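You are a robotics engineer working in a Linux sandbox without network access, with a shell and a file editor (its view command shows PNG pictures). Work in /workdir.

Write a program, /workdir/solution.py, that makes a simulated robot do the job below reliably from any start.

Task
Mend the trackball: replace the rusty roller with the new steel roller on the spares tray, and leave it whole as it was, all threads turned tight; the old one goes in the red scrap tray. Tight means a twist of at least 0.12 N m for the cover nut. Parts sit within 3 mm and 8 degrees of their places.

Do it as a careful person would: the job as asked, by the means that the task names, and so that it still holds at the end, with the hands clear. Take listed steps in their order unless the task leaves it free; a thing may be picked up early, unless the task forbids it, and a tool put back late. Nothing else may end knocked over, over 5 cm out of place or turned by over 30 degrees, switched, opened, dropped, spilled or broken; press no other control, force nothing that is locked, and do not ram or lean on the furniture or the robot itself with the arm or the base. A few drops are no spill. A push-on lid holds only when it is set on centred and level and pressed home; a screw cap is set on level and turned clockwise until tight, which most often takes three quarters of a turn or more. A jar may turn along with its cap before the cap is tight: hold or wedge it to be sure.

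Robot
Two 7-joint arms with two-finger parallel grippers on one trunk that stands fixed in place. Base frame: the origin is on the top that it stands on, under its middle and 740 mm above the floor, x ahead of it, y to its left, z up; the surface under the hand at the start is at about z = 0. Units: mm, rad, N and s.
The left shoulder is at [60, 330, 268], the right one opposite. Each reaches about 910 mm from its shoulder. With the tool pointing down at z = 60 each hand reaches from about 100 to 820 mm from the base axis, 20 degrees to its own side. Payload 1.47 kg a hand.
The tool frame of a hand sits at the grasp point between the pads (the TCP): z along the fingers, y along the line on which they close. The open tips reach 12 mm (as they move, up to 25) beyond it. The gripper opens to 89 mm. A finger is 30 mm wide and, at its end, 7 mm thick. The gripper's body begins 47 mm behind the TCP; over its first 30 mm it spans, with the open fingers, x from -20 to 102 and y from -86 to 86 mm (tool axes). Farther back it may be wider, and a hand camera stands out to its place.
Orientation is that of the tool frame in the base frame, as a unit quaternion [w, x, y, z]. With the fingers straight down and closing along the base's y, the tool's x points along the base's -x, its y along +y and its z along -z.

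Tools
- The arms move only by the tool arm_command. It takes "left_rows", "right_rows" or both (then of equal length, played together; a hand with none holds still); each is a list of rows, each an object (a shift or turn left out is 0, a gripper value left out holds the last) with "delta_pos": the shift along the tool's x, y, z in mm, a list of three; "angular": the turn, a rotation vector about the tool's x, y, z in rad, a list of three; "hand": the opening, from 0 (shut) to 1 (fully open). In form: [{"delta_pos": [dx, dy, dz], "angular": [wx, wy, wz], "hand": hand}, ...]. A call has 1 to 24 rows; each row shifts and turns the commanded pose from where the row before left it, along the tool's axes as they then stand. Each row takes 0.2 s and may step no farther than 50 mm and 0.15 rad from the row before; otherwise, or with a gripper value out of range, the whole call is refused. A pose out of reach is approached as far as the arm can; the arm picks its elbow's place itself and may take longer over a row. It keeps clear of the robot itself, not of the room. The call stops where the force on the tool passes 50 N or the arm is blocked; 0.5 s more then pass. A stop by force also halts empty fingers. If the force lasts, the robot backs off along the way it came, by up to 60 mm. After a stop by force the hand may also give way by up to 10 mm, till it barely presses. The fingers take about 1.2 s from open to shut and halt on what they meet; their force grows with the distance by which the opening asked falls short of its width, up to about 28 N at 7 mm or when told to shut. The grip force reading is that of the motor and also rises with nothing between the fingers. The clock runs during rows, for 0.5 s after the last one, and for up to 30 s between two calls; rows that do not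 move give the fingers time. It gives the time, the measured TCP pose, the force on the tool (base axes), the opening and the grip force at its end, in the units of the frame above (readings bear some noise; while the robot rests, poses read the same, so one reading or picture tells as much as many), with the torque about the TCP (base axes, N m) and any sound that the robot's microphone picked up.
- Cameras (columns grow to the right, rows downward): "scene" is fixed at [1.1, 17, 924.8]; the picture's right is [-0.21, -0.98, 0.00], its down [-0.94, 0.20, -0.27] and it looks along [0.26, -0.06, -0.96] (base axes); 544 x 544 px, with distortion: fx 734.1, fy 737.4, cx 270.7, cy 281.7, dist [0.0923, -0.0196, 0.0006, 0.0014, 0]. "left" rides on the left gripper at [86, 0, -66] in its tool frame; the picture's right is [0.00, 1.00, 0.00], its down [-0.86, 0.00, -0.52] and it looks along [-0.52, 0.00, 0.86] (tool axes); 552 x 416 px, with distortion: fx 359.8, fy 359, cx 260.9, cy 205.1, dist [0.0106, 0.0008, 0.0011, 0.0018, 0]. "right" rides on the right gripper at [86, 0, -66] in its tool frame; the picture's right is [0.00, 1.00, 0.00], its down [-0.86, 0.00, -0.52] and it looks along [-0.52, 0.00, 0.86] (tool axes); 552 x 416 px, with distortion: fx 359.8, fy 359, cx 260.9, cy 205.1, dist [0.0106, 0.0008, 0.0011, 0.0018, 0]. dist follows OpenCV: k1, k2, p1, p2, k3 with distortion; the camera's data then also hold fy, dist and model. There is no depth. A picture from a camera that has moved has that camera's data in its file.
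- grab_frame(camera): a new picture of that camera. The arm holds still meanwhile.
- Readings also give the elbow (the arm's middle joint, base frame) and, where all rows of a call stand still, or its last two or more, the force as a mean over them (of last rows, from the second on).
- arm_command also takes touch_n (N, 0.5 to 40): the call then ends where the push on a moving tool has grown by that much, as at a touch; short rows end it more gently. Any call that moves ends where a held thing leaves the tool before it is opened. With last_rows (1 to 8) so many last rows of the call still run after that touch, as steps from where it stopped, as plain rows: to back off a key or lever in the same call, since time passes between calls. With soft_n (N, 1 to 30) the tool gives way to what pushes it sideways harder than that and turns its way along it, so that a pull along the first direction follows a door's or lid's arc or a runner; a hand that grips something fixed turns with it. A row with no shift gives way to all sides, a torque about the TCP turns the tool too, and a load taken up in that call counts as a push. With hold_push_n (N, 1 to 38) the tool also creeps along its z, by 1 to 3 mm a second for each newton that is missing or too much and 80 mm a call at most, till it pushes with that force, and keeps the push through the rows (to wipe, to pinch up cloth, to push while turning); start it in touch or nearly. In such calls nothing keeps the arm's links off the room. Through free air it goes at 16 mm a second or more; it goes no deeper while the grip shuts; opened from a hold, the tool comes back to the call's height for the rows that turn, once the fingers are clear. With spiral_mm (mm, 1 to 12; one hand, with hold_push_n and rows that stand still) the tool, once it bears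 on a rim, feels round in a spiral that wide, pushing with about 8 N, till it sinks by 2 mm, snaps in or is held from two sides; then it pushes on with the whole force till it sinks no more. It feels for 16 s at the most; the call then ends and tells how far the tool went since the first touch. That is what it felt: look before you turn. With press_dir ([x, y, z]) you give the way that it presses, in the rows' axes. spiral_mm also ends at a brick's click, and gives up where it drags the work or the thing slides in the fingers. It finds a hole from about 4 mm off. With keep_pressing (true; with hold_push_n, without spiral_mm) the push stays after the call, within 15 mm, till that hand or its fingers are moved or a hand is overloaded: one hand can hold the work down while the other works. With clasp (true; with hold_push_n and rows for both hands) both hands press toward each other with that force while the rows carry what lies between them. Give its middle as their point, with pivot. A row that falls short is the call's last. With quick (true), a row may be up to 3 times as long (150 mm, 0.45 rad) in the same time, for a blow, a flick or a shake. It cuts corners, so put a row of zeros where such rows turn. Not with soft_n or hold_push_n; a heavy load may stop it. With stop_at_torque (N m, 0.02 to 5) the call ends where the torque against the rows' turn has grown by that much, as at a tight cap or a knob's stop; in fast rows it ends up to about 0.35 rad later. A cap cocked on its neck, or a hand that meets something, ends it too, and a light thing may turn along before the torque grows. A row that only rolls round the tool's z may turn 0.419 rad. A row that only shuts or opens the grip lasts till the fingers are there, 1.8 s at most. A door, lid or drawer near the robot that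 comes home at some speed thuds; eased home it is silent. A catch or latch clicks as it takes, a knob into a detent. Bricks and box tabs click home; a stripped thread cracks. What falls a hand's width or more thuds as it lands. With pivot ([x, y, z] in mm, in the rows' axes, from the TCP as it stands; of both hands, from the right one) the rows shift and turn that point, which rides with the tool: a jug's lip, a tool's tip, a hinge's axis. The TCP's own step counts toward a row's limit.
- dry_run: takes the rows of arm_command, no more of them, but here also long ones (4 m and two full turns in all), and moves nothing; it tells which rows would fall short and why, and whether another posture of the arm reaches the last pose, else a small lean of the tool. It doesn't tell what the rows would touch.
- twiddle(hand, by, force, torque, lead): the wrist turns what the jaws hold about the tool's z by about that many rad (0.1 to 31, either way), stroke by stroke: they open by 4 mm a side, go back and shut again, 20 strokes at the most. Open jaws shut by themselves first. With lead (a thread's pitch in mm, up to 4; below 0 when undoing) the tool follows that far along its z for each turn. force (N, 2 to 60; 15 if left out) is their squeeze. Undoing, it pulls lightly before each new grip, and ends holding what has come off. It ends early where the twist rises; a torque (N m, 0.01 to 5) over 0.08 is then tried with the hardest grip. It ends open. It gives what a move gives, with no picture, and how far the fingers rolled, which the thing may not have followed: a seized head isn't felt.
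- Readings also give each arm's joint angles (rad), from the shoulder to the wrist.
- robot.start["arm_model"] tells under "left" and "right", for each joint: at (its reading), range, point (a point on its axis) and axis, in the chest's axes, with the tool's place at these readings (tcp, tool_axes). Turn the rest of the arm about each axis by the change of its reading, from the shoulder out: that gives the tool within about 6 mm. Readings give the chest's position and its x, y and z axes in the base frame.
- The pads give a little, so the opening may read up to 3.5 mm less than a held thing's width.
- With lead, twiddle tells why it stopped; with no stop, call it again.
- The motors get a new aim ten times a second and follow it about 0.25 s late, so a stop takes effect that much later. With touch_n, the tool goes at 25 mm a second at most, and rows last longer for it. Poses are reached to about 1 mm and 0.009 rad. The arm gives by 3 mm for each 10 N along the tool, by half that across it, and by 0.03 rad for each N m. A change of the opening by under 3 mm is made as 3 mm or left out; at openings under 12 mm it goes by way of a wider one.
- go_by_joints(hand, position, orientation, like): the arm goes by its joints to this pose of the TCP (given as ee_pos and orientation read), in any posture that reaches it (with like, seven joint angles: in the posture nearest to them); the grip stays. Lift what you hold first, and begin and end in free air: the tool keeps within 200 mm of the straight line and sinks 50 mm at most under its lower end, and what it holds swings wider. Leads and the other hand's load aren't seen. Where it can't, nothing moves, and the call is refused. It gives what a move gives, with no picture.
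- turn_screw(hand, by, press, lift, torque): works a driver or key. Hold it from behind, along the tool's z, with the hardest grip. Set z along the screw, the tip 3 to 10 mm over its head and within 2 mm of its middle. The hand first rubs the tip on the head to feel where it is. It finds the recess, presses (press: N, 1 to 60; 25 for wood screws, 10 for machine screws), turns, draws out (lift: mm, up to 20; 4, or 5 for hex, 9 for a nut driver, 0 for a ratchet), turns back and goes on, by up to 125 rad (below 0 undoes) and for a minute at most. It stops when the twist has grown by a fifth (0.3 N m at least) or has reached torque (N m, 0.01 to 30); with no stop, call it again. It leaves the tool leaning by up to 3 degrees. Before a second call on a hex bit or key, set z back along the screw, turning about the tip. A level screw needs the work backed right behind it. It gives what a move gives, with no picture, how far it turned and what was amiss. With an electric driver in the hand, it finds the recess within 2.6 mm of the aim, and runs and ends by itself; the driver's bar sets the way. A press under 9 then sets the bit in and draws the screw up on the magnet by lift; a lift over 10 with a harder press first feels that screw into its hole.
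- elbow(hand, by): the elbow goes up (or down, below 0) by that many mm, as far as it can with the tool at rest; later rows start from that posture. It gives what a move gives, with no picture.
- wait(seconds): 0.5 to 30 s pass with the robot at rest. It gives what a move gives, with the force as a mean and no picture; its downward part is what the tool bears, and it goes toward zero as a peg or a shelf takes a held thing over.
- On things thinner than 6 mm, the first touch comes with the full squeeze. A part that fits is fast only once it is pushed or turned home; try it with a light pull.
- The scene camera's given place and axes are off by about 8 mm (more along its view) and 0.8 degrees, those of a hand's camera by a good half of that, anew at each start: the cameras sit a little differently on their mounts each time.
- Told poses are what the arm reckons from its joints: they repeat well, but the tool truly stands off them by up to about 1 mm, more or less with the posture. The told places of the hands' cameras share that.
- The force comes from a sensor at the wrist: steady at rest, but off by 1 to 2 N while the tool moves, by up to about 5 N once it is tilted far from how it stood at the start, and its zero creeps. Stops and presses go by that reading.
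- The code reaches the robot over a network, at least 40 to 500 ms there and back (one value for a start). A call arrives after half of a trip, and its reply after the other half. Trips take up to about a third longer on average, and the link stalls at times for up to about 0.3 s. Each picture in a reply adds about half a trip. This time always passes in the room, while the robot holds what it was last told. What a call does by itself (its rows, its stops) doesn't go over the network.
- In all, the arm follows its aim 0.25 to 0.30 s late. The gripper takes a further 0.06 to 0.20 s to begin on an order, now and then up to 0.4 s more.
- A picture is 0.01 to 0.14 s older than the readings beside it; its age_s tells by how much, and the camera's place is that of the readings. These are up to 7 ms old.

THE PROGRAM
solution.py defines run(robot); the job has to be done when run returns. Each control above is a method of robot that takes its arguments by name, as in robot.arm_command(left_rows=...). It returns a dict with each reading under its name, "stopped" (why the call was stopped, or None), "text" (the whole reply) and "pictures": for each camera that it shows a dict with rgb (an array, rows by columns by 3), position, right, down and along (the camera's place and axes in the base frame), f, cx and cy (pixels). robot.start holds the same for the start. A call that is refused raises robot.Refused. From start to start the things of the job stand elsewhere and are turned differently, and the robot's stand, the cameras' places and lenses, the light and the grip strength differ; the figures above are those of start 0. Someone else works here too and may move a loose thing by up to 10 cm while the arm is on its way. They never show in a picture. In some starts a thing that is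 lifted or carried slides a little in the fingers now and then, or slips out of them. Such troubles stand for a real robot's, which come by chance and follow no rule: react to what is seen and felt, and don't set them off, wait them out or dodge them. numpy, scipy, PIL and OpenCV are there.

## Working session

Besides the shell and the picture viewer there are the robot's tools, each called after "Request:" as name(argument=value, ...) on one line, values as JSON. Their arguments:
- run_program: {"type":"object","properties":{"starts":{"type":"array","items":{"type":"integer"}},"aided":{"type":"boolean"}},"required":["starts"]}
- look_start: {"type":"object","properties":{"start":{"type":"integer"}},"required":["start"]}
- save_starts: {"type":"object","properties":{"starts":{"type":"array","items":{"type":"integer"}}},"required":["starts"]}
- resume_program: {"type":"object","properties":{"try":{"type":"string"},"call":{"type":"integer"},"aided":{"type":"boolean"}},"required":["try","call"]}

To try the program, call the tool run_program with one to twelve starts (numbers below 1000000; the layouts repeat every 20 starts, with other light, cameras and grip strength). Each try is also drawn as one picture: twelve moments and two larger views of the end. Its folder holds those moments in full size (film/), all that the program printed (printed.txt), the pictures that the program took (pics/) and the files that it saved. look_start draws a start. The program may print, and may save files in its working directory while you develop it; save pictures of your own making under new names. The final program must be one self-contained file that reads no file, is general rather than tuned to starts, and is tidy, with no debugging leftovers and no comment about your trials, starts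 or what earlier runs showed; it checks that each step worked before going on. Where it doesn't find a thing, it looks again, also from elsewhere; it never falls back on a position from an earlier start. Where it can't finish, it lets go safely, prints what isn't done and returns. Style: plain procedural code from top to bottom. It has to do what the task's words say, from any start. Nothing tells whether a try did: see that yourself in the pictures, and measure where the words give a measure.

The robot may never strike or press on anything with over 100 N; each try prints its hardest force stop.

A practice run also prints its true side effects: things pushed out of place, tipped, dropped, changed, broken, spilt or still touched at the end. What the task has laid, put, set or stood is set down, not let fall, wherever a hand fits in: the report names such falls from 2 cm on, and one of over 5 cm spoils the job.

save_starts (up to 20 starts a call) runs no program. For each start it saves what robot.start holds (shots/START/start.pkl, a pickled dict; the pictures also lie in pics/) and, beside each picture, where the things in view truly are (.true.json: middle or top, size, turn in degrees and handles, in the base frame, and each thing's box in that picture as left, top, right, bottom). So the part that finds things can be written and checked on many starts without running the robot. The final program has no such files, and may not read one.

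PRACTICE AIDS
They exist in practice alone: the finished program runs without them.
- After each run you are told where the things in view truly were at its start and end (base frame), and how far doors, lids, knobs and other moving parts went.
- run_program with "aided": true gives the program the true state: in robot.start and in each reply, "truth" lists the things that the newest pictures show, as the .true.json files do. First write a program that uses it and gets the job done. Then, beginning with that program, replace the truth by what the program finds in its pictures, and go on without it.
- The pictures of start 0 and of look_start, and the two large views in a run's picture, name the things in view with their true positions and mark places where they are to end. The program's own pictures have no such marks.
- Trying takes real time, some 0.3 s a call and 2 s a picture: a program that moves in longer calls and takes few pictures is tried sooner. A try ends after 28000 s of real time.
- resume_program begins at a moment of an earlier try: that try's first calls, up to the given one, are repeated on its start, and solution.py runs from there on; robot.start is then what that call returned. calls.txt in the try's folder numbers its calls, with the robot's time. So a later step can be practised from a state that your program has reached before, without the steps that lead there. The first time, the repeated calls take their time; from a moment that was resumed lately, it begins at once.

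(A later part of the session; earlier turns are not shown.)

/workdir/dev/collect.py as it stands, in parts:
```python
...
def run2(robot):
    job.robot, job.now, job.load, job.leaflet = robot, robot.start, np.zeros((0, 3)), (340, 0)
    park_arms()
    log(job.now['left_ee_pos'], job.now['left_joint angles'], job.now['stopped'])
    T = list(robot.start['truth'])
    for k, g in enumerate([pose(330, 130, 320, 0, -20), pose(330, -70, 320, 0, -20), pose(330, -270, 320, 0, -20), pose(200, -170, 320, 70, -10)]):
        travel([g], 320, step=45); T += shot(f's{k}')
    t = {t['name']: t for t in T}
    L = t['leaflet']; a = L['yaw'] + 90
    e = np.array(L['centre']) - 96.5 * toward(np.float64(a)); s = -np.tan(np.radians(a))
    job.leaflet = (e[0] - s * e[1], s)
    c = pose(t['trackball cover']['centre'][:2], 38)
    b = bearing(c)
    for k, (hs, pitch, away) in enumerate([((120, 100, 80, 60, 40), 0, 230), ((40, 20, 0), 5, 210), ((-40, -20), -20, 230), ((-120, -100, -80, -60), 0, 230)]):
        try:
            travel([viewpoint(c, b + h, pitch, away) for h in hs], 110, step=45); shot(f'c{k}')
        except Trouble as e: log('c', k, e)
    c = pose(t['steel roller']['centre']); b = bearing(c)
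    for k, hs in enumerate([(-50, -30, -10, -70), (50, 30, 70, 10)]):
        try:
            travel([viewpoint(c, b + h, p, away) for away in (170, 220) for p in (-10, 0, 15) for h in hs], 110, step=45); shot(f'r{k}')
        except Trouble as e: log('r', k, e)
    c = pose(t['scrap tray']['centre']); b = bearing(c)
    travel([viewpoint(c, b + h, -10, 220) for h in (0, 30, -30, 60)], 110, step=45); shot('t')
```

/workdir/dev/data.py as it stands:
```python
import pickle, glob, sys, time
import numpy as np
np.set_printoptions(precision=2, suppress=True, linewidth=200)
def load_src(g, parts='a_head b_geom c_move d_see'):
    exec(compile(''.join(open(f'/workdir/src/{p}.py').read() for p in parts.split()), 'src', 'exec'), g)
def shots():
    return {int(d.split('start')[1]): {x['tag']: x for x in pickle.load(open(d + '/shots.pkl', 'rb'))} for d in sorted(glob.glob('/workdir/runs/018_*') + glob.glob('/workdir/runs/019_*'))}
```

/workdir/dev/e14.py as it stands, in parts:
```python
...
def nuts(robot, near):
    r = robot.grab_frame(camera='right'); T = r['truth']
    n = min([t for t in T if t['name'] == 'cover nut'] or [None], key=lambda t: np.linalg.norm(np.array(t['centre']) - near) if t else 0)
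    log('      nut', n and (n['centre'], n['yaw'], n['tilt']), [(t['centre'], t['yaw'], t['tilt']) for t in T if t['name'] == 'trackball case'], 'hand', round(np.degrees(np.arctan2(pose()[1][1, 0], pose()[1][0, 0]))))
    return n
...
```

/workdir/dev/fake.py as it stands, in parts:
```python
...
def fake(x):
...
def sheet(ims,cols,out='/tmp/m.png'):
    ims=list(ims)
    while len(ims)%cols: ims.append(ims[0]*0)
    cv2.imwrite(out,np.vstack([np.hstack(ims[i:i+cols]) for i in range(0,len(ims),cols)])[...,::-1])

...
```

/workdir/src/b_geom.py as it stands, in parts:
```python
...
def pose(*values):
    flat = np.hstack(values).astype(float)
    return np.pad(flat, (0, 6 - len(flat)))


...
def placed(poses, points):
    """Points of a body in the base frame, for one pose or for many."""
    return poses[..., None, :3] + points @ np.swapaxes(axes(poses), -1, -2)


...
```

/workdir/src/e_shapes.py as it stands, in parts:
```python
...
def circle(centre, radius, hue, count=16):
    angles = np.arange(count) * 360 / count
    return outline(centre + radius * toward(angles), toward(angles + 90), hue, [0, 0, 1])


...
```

View /tmp/m.png

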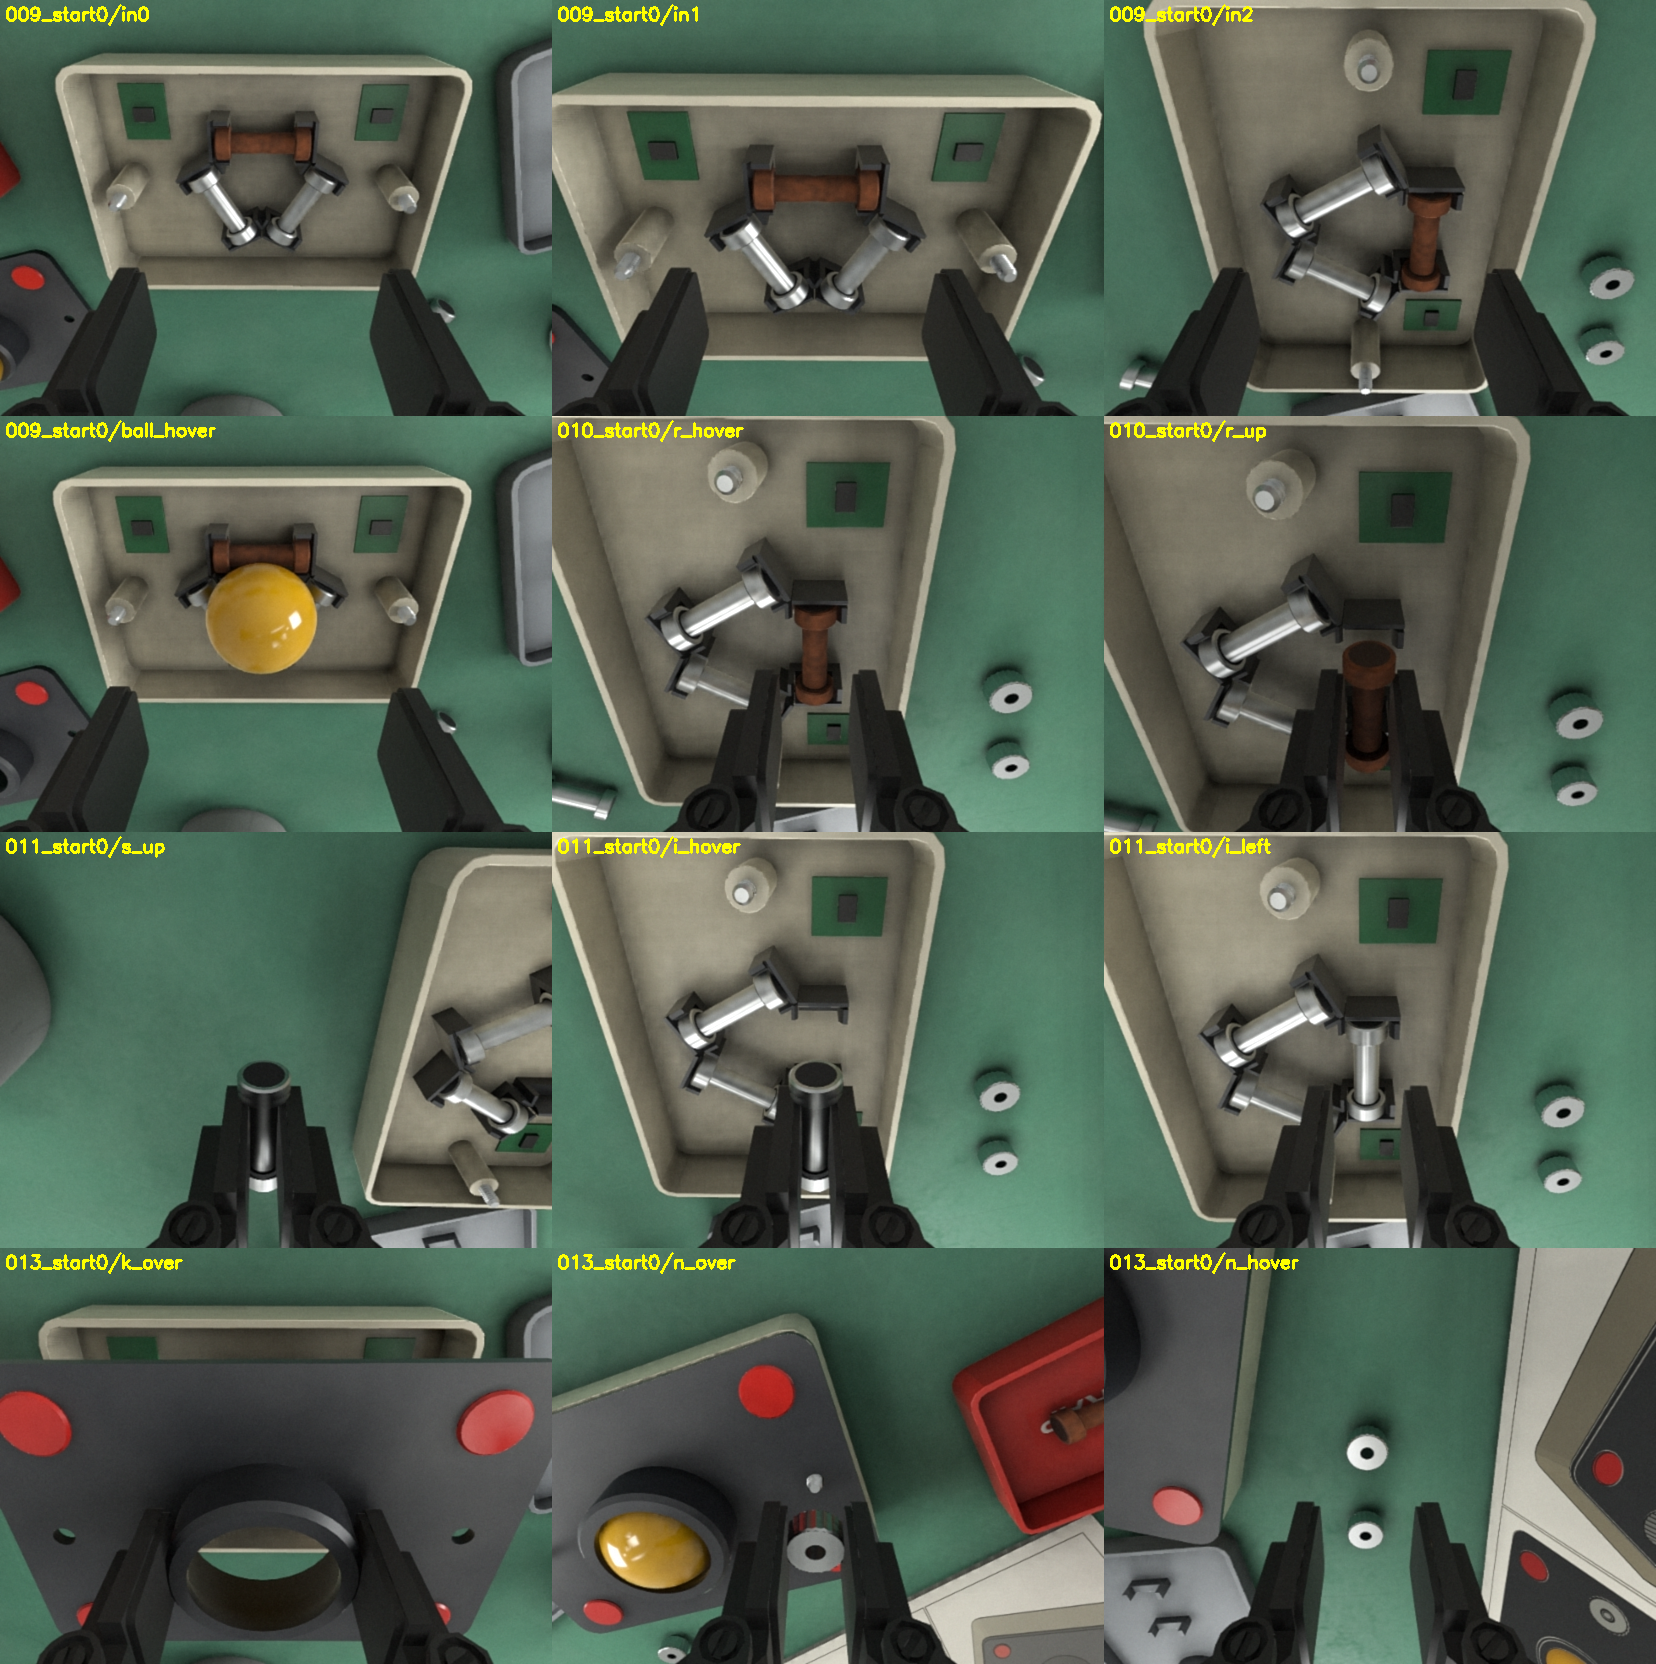

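```bash
cd /workdir; cat > /tmp/lay.py <<'E'
import sys; sys.path.insert(0,'/workdir/dev')
from data import *
load_src(globals(),'a_head b_geom c_move d_see e_shapes')
exec(open('/workdir/dev/fake.py').read())
D=shots(); ims=[]; LAY={}
for s,S in D.items():
    T={}
    for x in S.values():
        for t in x['truth'] or []:
            if 'centre' in t: T.setdefault((t['name'],tuple(np.round(np.array(t['centre'])/10))),t)
    LAY[s%20]=list(T.values())
    im=np.full((330,450,3),(60,120,90),np.uint8)
    def px(p): return np.int32([(330-p[1])*0.55,(590-p[0])*0.55])
    for t in T.values():
        sz=t['size']; P=placed(pose(t['centre'],t['yaw']),np.array([[1,1,0],[1,-1,0],[-1,-1,0],[-1,1,0]])*np.array(sz)/2)
        col={'scrap tray':(220,40,40),'spares tray':(170,170,190),'leaflet':(255,255,255),'steel roller':(0,255,255),'cover nut':(255,255,0)}.get(t['name'],(20,20,20))
        cv2.polylines(im,[np.array([px(p) for p in P])],True,col,1)
    for c,r in (((0,0),55),((60,330),60),((60,-330),60),((60,-330),222)): cv2.circle(im,tuple(px(c).tolist()),int(r*0.55),(200,200,200),1)
    cv2.putText(im,str(s%20),(5,20),0,0.7,(255,255,0),2); ims.append(im)
    g=lambda n:[(np.round(t['centre']).tolist(),round(t['yaw'])) for t in T.values() if t['name']==n][:1]
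    print(s%20,g('trackball case'),g('steel roller'),g('scrap tray'))
pickle.dump(LAY,open('dev/layouts.pkl','wb'))
print(LAY[0])
sheet(ims,4)
E
python /tmp/lay.py
```

```text
0 [([248.0, -97.0, 22.0], -106)] [([100.0, -177.0, 8.0], 139)] [([323.0, 87.0, 12.0], -94)]
1 [([218.0, -97.0, 22.0], -98)] [([391.0, -211.0, 8.0], -105)] [([388.0, 94.0, 12.0], -92)]
2 [([277.0, -134.0, 22.0], -40)] [([356.0, -302.0, 8.0], 65)] [([363.0, 119.0, 12.0], -106)]
3 [([285.0, -74.0, 22.0], -78)] [([116.0, -243.0, 8.0], -18)] [([312.0, 167.0, 12.0], -94)]
4 [([171.0, -20.0, 22.0], -89)] [([306.0, 24.0, 8.0], -8)] [([347.0, 129.0, 12.0], -60)]
5 [([314.0, -99.0, 22.0], -124)] [([342.0, -307.0, 15.0], 39)] [([373.0, 94.0, 12.0], -107)]
6 [([161.0, -51.0, 22.0], -65)] [([356.0, -107.0, 8.0], 156)] [([380.0, 104.0, 12.0], -86)]
7 [([188.0, -103.0, 22.0], -63)] [([346.0, -201.0, 8.0], 122)] [([313.0, 107.0, 12.0], -90)]
8 [([155.0, -106.0, 22.0], -77)] [([366.0, -159.0, 8.0], -35)] [([368.0, 79.0, 12.0], -97)]
9 [([168.0, -48.0, 22.0], -112)] [([304.0, -277.0, 17.0], -157)] [([354.0, 62.0, 12.0], -108)]
10 [([307.0, -36.0, 22.0], -102)] [([159.0, -108.0, 8.0], 71)] [([394.0, 163.0, 12.0], -92)]
11 [([191.0, 77.0, 22.0], -34)] [([238.0, -107.0, 8.0], -137)] [([373.0, 175.0, 12.0], -92)]
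12 [([188.0, 103.0, 22.0], -134)] [([243.0, -69.0, 8.0], -11)] [([365.0, 181.0, 12.0], -91)]
13 [([213.0, -139.0, 22.0], -71)] [([53.0, -205.0, 8.0], -135)] [([259.0, 112.0, 12.0], -85)]
14 [([156.0, -109.0, 22.0], -60)] [([331.0, -125.0, 8.0], -10)] [([343.0, 73.0, 12.0], -104)]
15 [([212.0, -104.0, 22.0], -137)] [([57.0, -187.0, 8.0], -54)] [([346.0, 125.0, 12.0], -90)]
16 [([302.0, -108.0, 22.0], -58)] [([424.0, -259.0, 8.0], 132)] [([348.0, 104.0, 12.0], -63)]
17 [([193.0, -116.0, 22.0], -123)] [([331.0, -195.0, 8.0], -174)] [([382.0, 46.0, 12.0], -73)]
18 [([190.0, -59.0, 22.0], -79)] [([330.0, -195.0, 8.0], 53)] [([350.0, 81.0, 12.0], -83)]
19 [([219.0, -92.0, 22.0], -86)] [([173.0, -239.0, 8.0], -48)] [([357.0, 51.0, 12.0], -92)]
[{'name': 'trackball case', 'centre': [248.0, -97.0, 22.0], 'size': [170.0, 120.0, 44.0], 'yaw': -106.0, 'tilt': 0, 'foot_top_z': [0.0, 44.0]}, {'name': 'steel roller', 'centre': [100.0, -177.0, 8.0], 'size': [44.0, 16.0, 16.0], 'yaw': 139.0, 'tilt': 0, 'foot_top_z': [0.0, 16.0]}, {'name': 'ball', 'centre': [248.0, -97.0, 41.0], 'size': [51.0, 51.0, 51.0], 'yaw': -106.0, 'tilt': 0, 'foot_top_z': [16.0, 67.0]}, {'name': 'trackball cover', 'centre': [248.0, -97.0, 46.0], 'size': [170.0, 120.0, 24.0], 'yaw': -106.0, 'tilt': 0, 'foot_top_z': [34.0, 58.0]}, {'name': 'cover nut', 'centre': [266.0, -32.0, 44.0], 'size': [18.0, 18.0, 12.0], 'yaw': -106.0, 'tilt': 0, 'foot_top_z': [38.0, 50.0]}, {'name': 'cover nut', 'centre': [230.0, -163.0, 44.0], 'size': [18.0, 18.0, 12.0], 'yaw': -106.0, 'tilt': 0, 'foot_top_z': [38.0, 50.0]}, {'name': 'scrap tray', 'centre': [323.0, 87.0, 12.0], 'size': [110.0, 90.0, 24.0], 'yaw': -94.0, 'tilt': 0, 'foot_top_z': [0.0, 24.0]}, {'name': 'leaflet', 'centre': [506.0, -133.0, 133.0], 'size': [420.0, 193.0, 265.0],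 'yaw': -84.0, 'tilt': 0, 'foot_top_z': [0.0, 265.0]}, {'name': 'spares tray', 'centre': [224.0, -320.0, 8.0], 'size': [190.0, 120.0, 15.0], 'yaw': -84.0, 'tilt': 0, 'foot_top_z': [0.0, 15.0]}]
```

View /tmp/m.png

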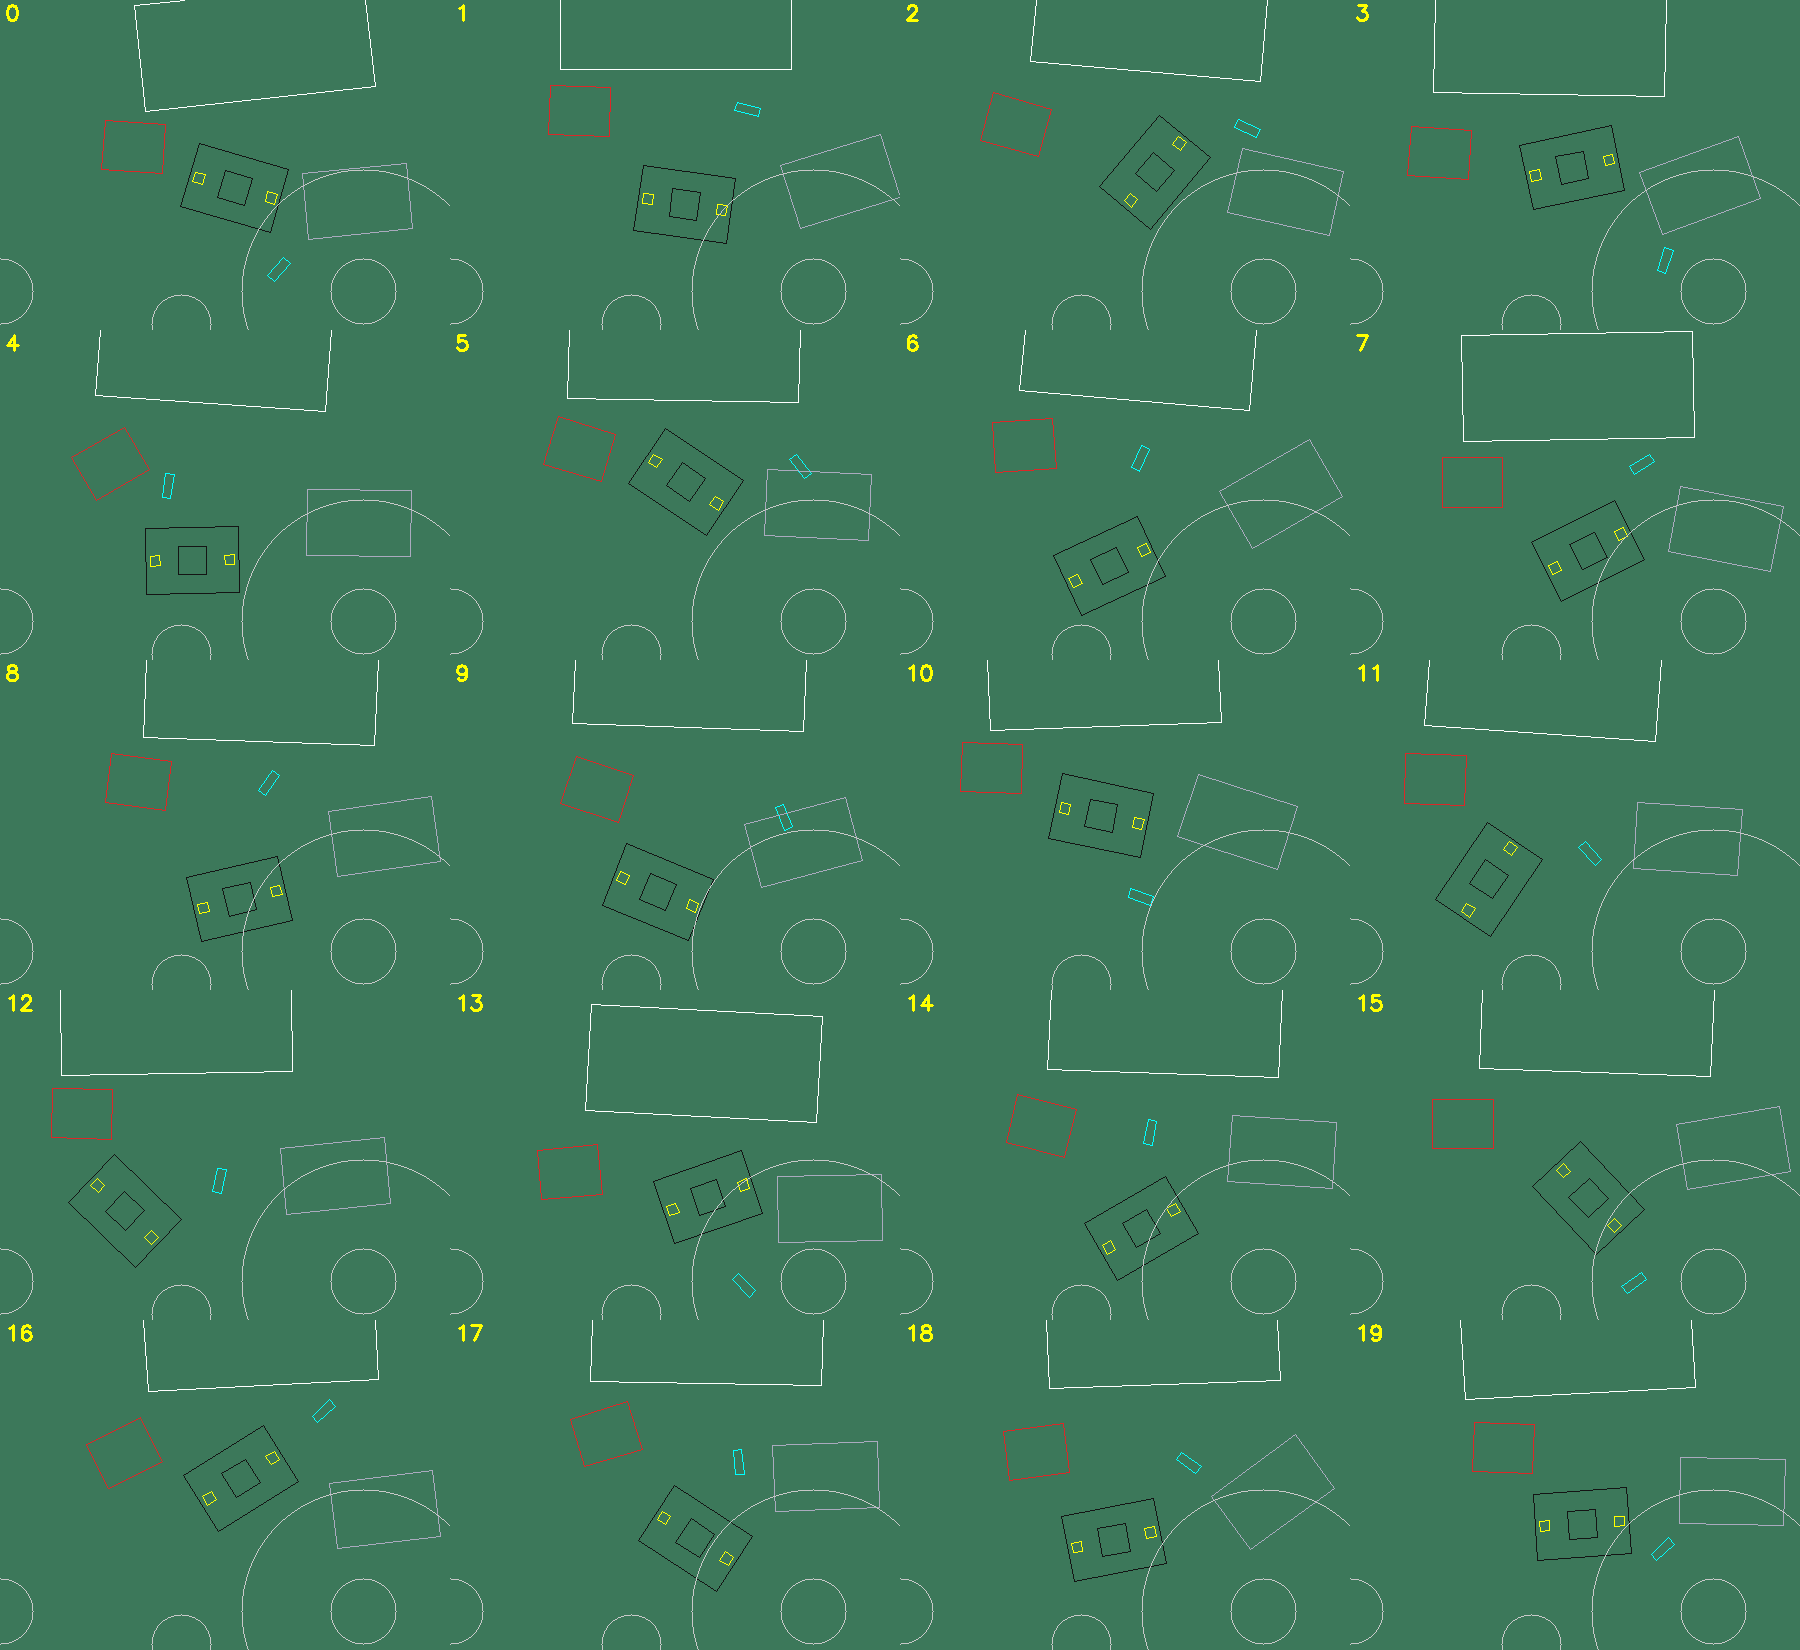

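```bash
cd /workdir; tail -32 runs/015_start2/log.txt | cut -c1-260; echo; grep -A4 -E "LIMIT" runs/016_start2/log.txt | cut -c1-240 | head -50; grep -E "^(touch|press|turn0|turn1|pull|VARIANT)|mean" runs/015_start3/log.txt | cut -c1-240 | tail -12
```

```text
      nut ([226.0, -90.0, 45.0], -99.0, 0) [([278.0, -134.0, 22.0], -40.0, 0)]
171.7 back: p [227.2 -90.3  66.9] aim-p [-1.2  0.3  2.3] [-0.  0.  1.] F [0.4, -0.2, 0.2] T [0.04, 0.06, -0.01] gap 26.9 0.1  
172.7 move: p [227.2 -90.3  66.9] aim-p [-1.2  0.3  2.3] [ 2. -2.  3.] F [0.4, -0.3, 0.4] T [0.06, 0.06, 0.0] gap 26.9 0.1  
174.3 grip: p [227.1 -90.2  66.9] aim-p [-1.1  0.2  2.3] [ 0. -2.  3.] F [-0.3, 0.5, 0.5] T [0.09, 0.03, 0.0] gap 19.8 20.1  
176.9 turn7: p [224.7 -90.5  66.2] aim-p [1.3 0.5 2.5] [10. -6.  8.] F [-6.3, -0.1, 3.0] T [0.12, 0.2, -0.01] gap 19.8 19.9  
      nut ([226.0, -90.0, 45.0], 73.0, 0) [([278.0, -134.0, 22.0], -40.0, 0)]
181.0 back: p [226.5 -90.3  66. ] aim-p [-0.5  0.3  2.7] [ 2.  2. -3.] F [0.2, -0.3, 0.3] T [0.05, 0.02, 0.0] gap 27.2 0.0  
182.0 move: p [226.5 -90.3  66. ] aim-p [-0.5  0.3  2.7] [2. 2. 3.] F [0.3, -0.1, 0.2] T [0.02, 0.05, 0.0] gap 27.2 0.1  
183.4 grip: p [226.5 -90.4  66. ] aim-p [-0.5  0.4  2.7] [2. 2. 3.] F [0.3, -1.0, 0.6] T [0.06, 0.04, 0.0] gap 19.2 19.7  
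186.2 turn8: p [225.2 -90.6  65.3] aim-p [0.8 0.6 2.8] [ 8. -6.  2.] F [-5.4, -1.2, 2.6] T [0.11, 0.23, 0.01] gap 18.9 19.6  
      nut ([226.0, -90.0, 44.0], -134.0, 0) [([278.0, -134.0, 22.0], -40.0, 0)]
190.2 back: p [226.7 -89.9  65.7] aim-p [-0.7 -0.1  2.4] [ 3.  5. -5.] F [0.3, -0.3, 0.5] T [0.05, 0.04, 0.0] gap 26.9 0.0  
191.2 move: p [226.5 -90.3  65. ] aim-p [-0.5  0.3  3.1] [ 4.  1. -1.] F [0.5, -0.4, 0.3] T [0.07, 0.07, -0.01] gap 26.9 0.1  
192.7 grip: p [226.5 -90.4  65. ] aim-p [-0.5  0.4  3.1] [ 4.  1. -1.] F [0.9, -0.7, 0.3] T [0.07, 0.08, -0.01] gap 19.8 19.8  
195.5 turn9: p [226.5 -89.6  64.6] aim-p [0. 0. 0.] [0. 0. 0.] F [1.0, -0.5, 0.4] T [0.05, 0.05, -0.12] gap 18.2 20.2 stopped in row 8 (right hand): the torque grew by the amount asked; th 
      nut ([226.0, -90.0, 44.0], 94.0, 0) [([278.0, -134.0, 22.0], -40.0, 0)]
197.6 tight0: p [226.5 -89.8  64.5] aim-p [0.  0.2 0.1] [ -0.  -0. -10.] F [0.7, -0.8, 1.0] T [0.09, 0.12, 0.1] gap 18.9 20.2  
      nut ([226.0, -90.0, 44.0], 91.0, 0) [([278.0, -134.0, 22.0], -40.0, 0)]
199.6 tight1: p [226.6 -89.8  64.5] aim-p [-0.1  0.2  0.1] [ -1.  -3. -10.] F [1.0, -0.3, 0.3] T [0.11, 0.1, 0.11] gap 18.9 20.0  
      nut ([226.0, -90.0, 44.0], 88.0, 0) [([278.0, -134.0, 22.0], -40.0, 0)]
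201.6 tight2: p [226.7 -89.9  64.5] aim-p [-0.2  0.3  0.1] [-0. -1. -8.] F [0.9, -0.8, 0.3] T [0.11, 0.1, 0.15] gap 19.2 20.0  
      nut ([226.0, -90.0, 44.0], 86.0, 0) [([278.0, -134.0, 22.0], -40.0, 0)]
203.7 tight3: p [226.8 -89.9  64.5] aim-p [-0.3  0.3  0.1] [-2. -4. -9.] F [0.7, -0.9, 0.2] T [0.07, 0.02, 0.16] gap 19.5 19.9  
      nut ([226.0, -90.0, 44.0], 86.0, 0) [([278.0, -134.0, 22.0], -40.0, 0)]
205.7 tight4: p [226.5 -90.   64.5] aim-p [0.  0.4 0.1] [-0. -2. -8.] F [0.7, -1.9, 0.7] T [0.12, 0.06, 0.13] gap 19.5 19.9  
      nut ([226.0, -90.0, 44.0], 86.0, 0) [([278.0, -134.0, 22.0], -40.0, 0)]
207.7 tight5: p [226.6 -90.   64.5] aim-p [-0.1  0.4  0.1] [-2. -3. -8.] F [0.6, -1.0, 0.3] T [0.19, 0.1, 0.06] gap 19.8 19.9  
      nut ([226.0, -90.0, 44.0], 86.0, 0) [([278.0, -134.0, 22.0], -40.0, 0)]
209.8 tight6: p [226.6 -90.1  64.5] aim-p [-0.1  0.5  0.1] [-2. -3. -7.] F [0.8, -0.8, 0.3] T [0.09, 0.13, 0.04] gap 19.8 19.8  
      nut ([226.0, -90.0, 44.0], 86.0, 0) [([278.0, -134.0, 22.0], -40.0, 0)]
212.0 grip: p [226.6 -90.1  64.4] aim-p [-0.1  0.5  0.2] [-2. -3. -7.] F [0.6, -0.3, 0.1] T [0.05, 0.08, 0.0] gap 27.2 0.0  
213.1 move: p [225.3 -89.6 100.3] aim-p [ 0.7 -0.4 -0.3] [-3. -1. -7.] F [0.7, -0.2, 0.0] T [0.04, 0.1, -0.01] gap 27.2 0.2  

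LIMIT 0.15 0.04
221.7 tight: p [225.6 -90.6  65.4] aim-p [0. 0. 0.] [0. 0. 0.] F [0.4, -0.6, 0.3] T [0.05, 0.08, -0.05] gap 18.9 19.9 stopped in row 2 (right hand): the torque grew by the amount asked; th 
      nut ([226.0, -90.0, 44.0], 86.0, 0) [([278.0, -134.0, 22.0], -40.0, 0)] hand 130
223.3 grip: p [225.6 -90.6  65.4] aim-p [0. 0. 0.] [0. 0. 0.] F [0.7, -0.4, 0.1] T [0.07, 0.1, -0.01] gap 26.9 0.2  
224.4 move: p [225.5 -89.5  66.5] aim-p [ 0.5 -0.5 -0.5] [4. 0. 1.] F [0.8, -0.5, 0.1] T [0.07, 0.1, -0.01] gap 26.9 0.0  
--
LIMIT 0.2 0.04
227.4 tight: p [225.3 -90.7  66.2] aim-p [0. 0. 0.] [0. 0. 0.] F [0.0, -1.0, 0.8] T [0.01, 0.07, -0.02] gap 18.9 20.5 stopped in row 3 (right hand): the torque grew by the amount asked; th 
      nut ([226.0, -90.0, 44.0], 86.0, 0) [([278.0, -134.0, 22.0], -40.0, 0)] hand 129
229.6 grip: p [225.3 -90.7  66.2] aim-p [0. 0. 0.] [ 3.  1. -2.] F [0.4, -0.1, 0.2] T [0.02, 0.04, -0.01] gap 26.9 0.0  
230.6 move: p [225.4 -89.3  66.2] aim-p [ 0.6 -0.7 -0.2] [-1. -2.  5.] F [0.4, -0.3, 0.1] T [0.05, 0.05, -0.02] gap 26.9 0.0  
--
LIMIT 0.25 0.04
238.2 tight: p [226.  -89.1  65.5] aim-p [0. 0. 0.] [0. 0. 0.] F [0.6, -1.1, 0.8] T [0.09, 0.05, 0.04] gap 18.9 19.7 stopped in row 22 (right hand): the torque grew by the amount asked; t 
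      nut ([227.0, -90.0, 44.0], 85.0, 0) [([279.0, -134.0, 22.0], -40.0, 0)] hand 82
239.8 grip: p [226.  -89.1  65.5] aim-p [0. 0. 0.] [0. 0. 0.] F [0.3, -0.6, 0.4] T [0.09, 0.03, -0.01] gap 27.2 0.0  
241.9 move: p [225.9 -89.5  66. ] aim-p [ 0.1 -0.5 -0. ] [3. 1. 1.] F [0.6, -0.4, 0.4] T [0.07, 0.08, -0.01] gap 27.2 0.1  
--
LIMIT 0.3 0.04
250.6 tight: p [226.1 -89.7  65.6] aim-p [-0.1 -0.3  0.4] [-1.  2. -2.] F [1.0, -0.5, 0.7] T [0.09, 0.07, 0.11] gap 19.5 20.1  
      nut ([227.0, -90.0, 44.0], 85.0, 0) [([279.0, -134.0, 22.0], -40.0, 0)] hand 76
252.2 grip: p [226.3 -89.7  66.6] aim-p [-0.3 -0.3 -0.6] [-3.  0.  8.] F [0.2, -0.4, 0.4] T [0.07, 0.02, -0.02] gap 26.2 0.2  
254.4 move: p [225.6 -89.8  65.5] aim-p [ 0.4 -0.2  0.5] [ 2. -1. -8.] F [0.7, -0.2, 0.3] T [0.04, 0.09, -0.01] gap 26.2 0.0  
--
LIMIT 0.2 0.15
257.4 tight: p [225.3 -89.7  65.5] aim-p [0. 0. 0.] [0. 0. 0.] F [0.3, -0.4, 0.3] T [0.1, -0.01, 0.04] gap 18.9 20.0 stopped in row 2 (right hand): the torque grew by the amount asked; th 
      nut ([227.0, -90.0, 44.0], 85.0, 0) [([279.0, -134.0, 22.0], -40.0, 0)] hand 128
259.6 grip: p [225.3 -89.7  65.5] aim-p [0. 0. 0.] [0. 0. 0.] F [0.4, -0.5, 0.3] T [0.08, 0.05, -0.01] gap 26.9 0.0  
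260.6 move: p [226.7 -89.9  66.4] aim-p [-0.7 -0.1 -0.4] [ 2. -1.  1.] F [0.6, -0.4, 0.6] T [0.07, 0.07, -0.01] gap 26.9 0.0  
--
LIMIT 0.3 0.15
266.2 tight: p [226.1 -90.4  65.6] aim-p [-0.1  0.4  0.4] [ 1. -4. -4.] F [0.5, -0.4, 0.3] T [0.04, 0.01, 0.14] gap 18.2 20.0  
      nut ([227.0, -90.0, 44.0], 84.0, 0) [([279.0, -134.0, 22.0], -40.0, 0)] hand 39
268.1 grip: p [226.1 -90.4  65.5] aim-p [-0.1  0.4  0.5] [ 1. -4. -4.] F [0.5, -0.4, 0.2] T [0.06, 0.05, -0.01] gap 26.9 0.1  
271.3 move: p [226.2 -90.2  66.2] aim-p [-0.2  0.2 -0.2] [1. 2. 5.] F [0.5, -0.4, 0.4] T [0.06, 0.06, -0.01] gap 26.9 0.1  
--
LIMIT 0.45 0.15
278.2 tight: p [225.8 -90.4  65.6] aim-p [0.2 0.4 0.4] [ 2.  1. -4.] F [-2.9, -2.0, 0.3] T [0.05, 0.06, 0.12] gap 18.2 20.2  
      nut ([227.0, -90.0, 44.0], 84.0, 0) [([279.0, -134.0, 22.0], -40.0, 0)] hand 39
280.8 grip: p [227.1 -89.7  66.4] aim-p [-1.1 -0.3 -0.4] [2. 1. 7.] F [0.4, -0.4, 0.4] T [0.07, 0.05, -0.02] gap 26.9 0.1  
284.1 move: p [225.4 -90.2  66. ] aim-p [0.6 0.2 0. ] [ 0.  0. -2.] F [0.5, -0.6, 0.4] T [0.09, 0.07, -0.01] gap 26.9 0.1  
--
LIMIT 0.3 0.41
287.9 tight: p [225.4 -90.7  65.9] aim-p [0.6 0.7 0.1] [ 1. -2. -4.] F [1.3, -2.2, 0.9] T [0.05, 0.05, 0.05] gap 18.2 20.0  
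      nut ([227.0, -90.0, 44.0], 84.0, 0) [([279.0, -134.0, 22.0], -40.0, 0)] hand 39
289.6 grip: p [225.4 -90.6  65.9] aim-p [0.6 0.6 0.1] [ 1. -2. -4.] F [0.8, -0.2, -0.1] T [0.03, 0.1, 0.0] gap 26.9 0.1  
292.0 move: p [225.4 -90.1  66.1] aim-p [ 0.6  0.1 -0.1] [-3.  5.  0.] F [0.6, -0.5, 0.5] T [0.08, 0.07, 0.0] gap 26.9 0.0  
      mean [0.65, 0.28, -3.79]
      mean [-0.76, -0.37, -6.51]
      mean [-0.4, 0.46, -5.01]
      mean [-0.06, 0.59, -6.33]
      mean [0.39, 0.25, -6.21]
      mean [-0.88, -0.46, -6.44]
      mean [-0.66, -0.19, -3.57]
      mean [0.14, 0.54, -6.12]
      mean [0.05, 0.13, -4.91]
      mean [-0.06, -0.17, -0.05]
VARIANT 2.6
```

```bash
cd /workdir; cat dev/lib1.py | head -120; cat runs/015_start2/printed.txt | tail -20
```

```text
import numpy as np, cv2, pickle
from scipy.spatial.transform import Rotation as Rot
np.set_printoptions(precision=3, suppress=True, linewidth=200)
S = {}
def log(*a):
    with open('log.txt', 'a') as f: print(*a, file=f)
def note(r):
    S['r'] = r
    return r
def pose(h='right'):
    r = S['r']; q = r[h + '_orientation']
    return np.array(r[h + '_ee_pos'], float), Rot.from_quat([q[1], q[2], q[3], q[0]]).as_matrix()
def down(yaw, pitch=0.0):
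    R = np.array([[-1., 0, 0], [0, 1, 0], [0, 0, -1]])
    return Rot.from_euler('z', yaw, degrees=True).as_matrix() @ R @ Rot.from_euler('y', pitch, degrees=True).as_matrix()
def state(tag):
    r = S['r']; p, R = pose(); a, A = S['aim']
    log(f"{r['time_s']:.1f} {tag}: p {p} aim-p {(a - p).round(1)} {(1000 * Rot.from_matrix(A @ R.T).as_rotvec()).round()} F {r['right_wrist_force']} T {r['right_wrist_torque']} gap {r['right_finger_gap']} {r['right_finger_force']}", (r['stopped'] or '')[:70], [l for l in r['text'].split('\n') if 'sound' in l or 'heard' in l or 'felt' in l or 'spiral' in l] or '')
def command(robot, rows, tag='', **kw):
    for i in range(0, len(rows), 24):
        r = note(robot.arm_command(right_rows=rows[i:i + 24], **kw))
        p, R = S['aim']
        for row in rows[i:i + 24]:
            p = p + R @ np.array(row.get('delta_pos', [0, 0, 0.])); R = R @ Rot.from_rotvec(row.get('angular', [0, 0, 0.])).as_matrix()
        S['aim'] = pose() if r['stopped'] or 'hold_push_n' in kw else (p, R)
        if r['stopped']: break
    state(tag)
    return r
def rows_to(p0, R0, p1, R1, step=45., turn=0.14, hand=None):
    w = Rot.from_matrix(R0.T @ R1).as_rotvec()
    n = int(max(1, np.ceil(np.linalg.norm(p1 - p0) / step), np.ceil(np.linalg.norm(w) / turn)))
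    rows = []
    for i in range(n):
        Ri = R0 @ Rot.from_rotvec(w * i / n).as_matrix()
        row = dict(delta_pos=(Ri.T @ (p1 - p0) / n).tolist(), angular=(w / n).tolist())
        if hand is not None: row['hand'] = hand
        rows.append(row)
    return rows
def move(robot, p, R=None, step=45., hand=None, **kw):
    p0, R0 = S['aim']
    return command(robot, rows_to(p0, R0, np.array(p, float), R0 if R is None else R, step, hand=hand), 'move', **kw)
def settle(robot, p, R, n=3, tol=0.25):
    for _ in range(n):
        q, Q = pose(); a, A = S['aim']
        if np.linalg.norm(p - q) < tol: break
        command(robot, rows_to(a, A, a + p - q, R @ Q.T @ A), 'settle')
def grip(robot, v):
    return command(robot, [dict(hand=v)], 'grip')
def snap(robot, name, c='right'):
    r = robot.grab_frame(camera=c)
    pickle.dump(dict(pic=r['pictures'][c], truth=r.get('truth'), pose=pose(), r={k: v for k, v in S['r'].items() if k not in ('pictures', 'truth')}), open(name + '.pkl', 'wb'))
    cv2.imwrite(name + '.png', r['pictures'][c]['rgb'][..., ::-1])
    for t in r.get('truth', []): S.setdefault('T', {})
    S['truth'] = r.get('truth', [])
    return r
def tlog(*names):
    log('    TRUTH', [(t['name'], t.get('centre'), t['yaw'], t.get('tilt')) for t in S['truth'] if any(n in t['name'] for n in names)])
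def truth(r, n):
    return [t for t in r['truth'] if t['name'] == n]
```

```bash
cd /workdir; grep -A3 -E "UNDO" runs/016_start2/log.txt | grep -v grip: | cut -c1-220; tail -12 runs/016_start2/log.txt | cut -c1-600; grep -h -E "turn[0-9]+:.*stopped|tight[0-9]" runs/015_start[035]/log.txt | cut -c1-170
```

```text
UNDO 0.08
295.0 undo: p [225.5 -90.2  65.8] aim-p [0. 0. 0.] [0. 0. 0.] F [1.6, 0.0, 0.3] T [0.06, 0.14, 0.04] gap 19.8 20.0 stopped in row 2 (right hand): the torque grew by the amount asked; th 
      nut ([227.0, -90.0, 44.0], 84.0, 0) [([278.0, -134.0, 22.0], -40.0, 0)] hand 101
--
UNDO 0.12
301.0 undo: p [225.6 -90.3  65.7] aim-p [0. 0. 0.] [0. 0. 0.] F [1.2, -0.1, 0.3] T [0.05, 0.13, 0.08] gap 19.8 20.1 stopped in row 3 (right hand): the torque grew by the amount asked; th 
      nut ([227.0, -90.0, 44.0], 84.0, 0) [([278.0, -134.0, 22.0], -40.0, 0)] hand 103
--
UNDO 0.16
309.8 undo: p [225.6 -90.4  65.6] aim-p [0. 0. 0.] [0. 0. 0.] F [0.7, -0.4, 0.3] T [0.11, 0.11, 0.02] gap 18.9 20.2 stopped in row 16 (right hand): the torque grew by the amount asked; t 
      nut ([227.0, -90.0, 44.0], 86.0, 0) [([278.0, -134.0, 22.0], -40.0, 0)] hand 133
--
UNDO 0.2
321.7 undo: p [225.7 -90.5  65.8] aim-p [0.3 0.5 0.2] [ 2. -2. -3.] F [0.8, -0.3, 0.7] T [-0.05, 0.09, 0.0] gap 18.9 19.7  
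      nut ([227.0, -90.0, 44.0], 107.0, 0) [([278.0, -134.0, 22.0], -40.0, 0)] hand 155
--
UNDO original 0.06
335.9 undo: p [ 328.4 -177.3   65.9] aim-p [0.6 0.3 0.1] [-1. -4. -2.] F [-1.7, -2.9, 3.0] T [-0.09, 0.21, -0.02] gap 18.2 20.5  
      nut ([330.0, -178.0, 44.0], 19.0, 0) [([278.0, -134.0, 22.0], -40.0, 0)] hand 155
right_wrist_force: [0.8, -0.5, 0.3]
right_mean force: [0.79, -0.22, 0.46]
right_wrist_torque: [0.06, 0.1, 0.0]
right_finger_gap: 30.7
right_finger_force: 0.0
right_joint angles: [0.178, -0.22, 0.37, 2.806, 0.148, 0.548, 1.346]
right_elbow: [41.0, -314.0, 564.9]
chest position: [0.0, -0.2, 268.0]
chest axes: [[1.0, 0.0, 0.0], [0.0, 1.0, 0.0], [0.0, 0.0, 1.0]]
fingers rolled: 3.002
strokes: 4
      nut ([330.0, -178.0, 44.0], -54.0, 0) [([278.0, -134.0, 22.0], -40.0, 0)] hand -53
176.7 turn9: p [265.4 -32.5  66.1] aim-p [0. 0. 0.] [0. 0. 0.] F [-0.6, -0.9, 0.9] T [-0.06, 0.03, -0.04] gap 19.5 28.1 stopped in row 3 (right hand): the torque grew by 
178.3 tight0: p [265.4 -32.6  66.1] aim-p [0.  0.1 0. ] [-1. -2. -0.] F [0.3, -0.3, 0.2] T [-0.07, 0.02, 0.0] gap 19.5 27.6  
179.8 tight1: p [265.3 -32.6  66.1] aim-p [0.1 0.1 0. ] [-2.  0. -2.] F [-0.4, -0.7, 1.1] T [-0.01, 0.01, 0.0] gap 19.2 27.8  
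181.3 tight2: p [265.3 -32.7  66. ] aim-p [0.1 0.2 0.1] [-2.  0. -0.] F [-0.6, -0.9, 0.8] T [0.11, -0.04, -0.06] gap 18.9 28.2  
182.8 tight3: p [265.1 -32.7  66. ] aim-p [0.3 0.2 0.1] [-2.  0. -1.] F [0.1, 0.2, 0.3] T [0.1, 0.03, 0.04] gap 18.2 27.7  
184.3 tight4: p [265.  -32.7  66. ] aim-p [0.4 0.2 0.1] [-5. -1. -5.] F [-0.3, -0.4, 0.5] T [0.04, -0.01, 0.01] gap 18.2 28.0  
185.9 tight5: p [265.  -32.6  66. ] aim-p [0.4 0.1 0.1] [-5. -1. -7.] F [0.0, 0.0, 0.2] T [0.02, 0.03, 0.04] gap 18.2 27.9  
187.4 tight6: p [264.9 -32.6  66. ] aim-p [0.5 0.1 0.1] [-5. -1. -9.] F [-2.7, -0.3, 1.7] T [0.05, 0.07, 0.23] gap 18.9 27.9  
109.6 turn0: p [272.7  -7.   73.6] aim-p [0. 0. 0.] [0. 0. 0.] F [-0.4, 0.3, 0.3] T [-0.02, 0.06, 0.0] gap 20.1 20.9 stopped in row 8 (right hand): the torque grew by the
111.7 tight0: p [272.7  -7.   73.6] aim-p [0. 0. 0.] [-1.  2. -1.] F [-0.2, 0.0, 0.4] T [0.0, -0.01, 0.0] gap 20.1 20.9  
113.9 tight1: p [272.7  -7.   73.6] aim-p [0. 0. 0.] [-1.  2.  4.] F [0.0, 0.1, 0.3] T [-0.04, 0.02, 0.01] gap 20.1 20.5  
116.0 tight2: p [272.7  -7.   73.6] aim-p [0. 0. 0.] [-1.  2.  2.] F [-0.1, 0.0, 0.4] T [-0.02, 0.0, 0.01] gap 20.1 21.1  
118.2 tight3: p [272.6  -7.   73.5] aim-p [0.1 0.  0.1] [-1.  2. -2.] F [-0.2, -0.1, 0.5] T [0.0, -0.02, 0.02] gap 20.1 21.2  
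120.4 tight4: p [272.6  -7.   73.5] aim-p [0.1 0.  0.1] [-3.  2.  5.] F [0.0, 0.0, 0.4] T [-0.01, 0.02, 0.01] gap 20.1 21.1  
122.5 tight5: p [272.6  -7.   73.5] aim-p [0.1 0.  0.1] [-3.  2.  2.] F [-0.3, 0.0, 0.4] T [-0.02, -0.03, 0.01] gap 20.1 20.4  
124.6 tight6: p [272.6  -7.   73.5] aim-p [0.1 0.  0.1] [-3.  2.  1.] F [-0.1, 0.0, 0.3] T [0.0, -0.01, 0.0] gap 20.1 20.9  
```

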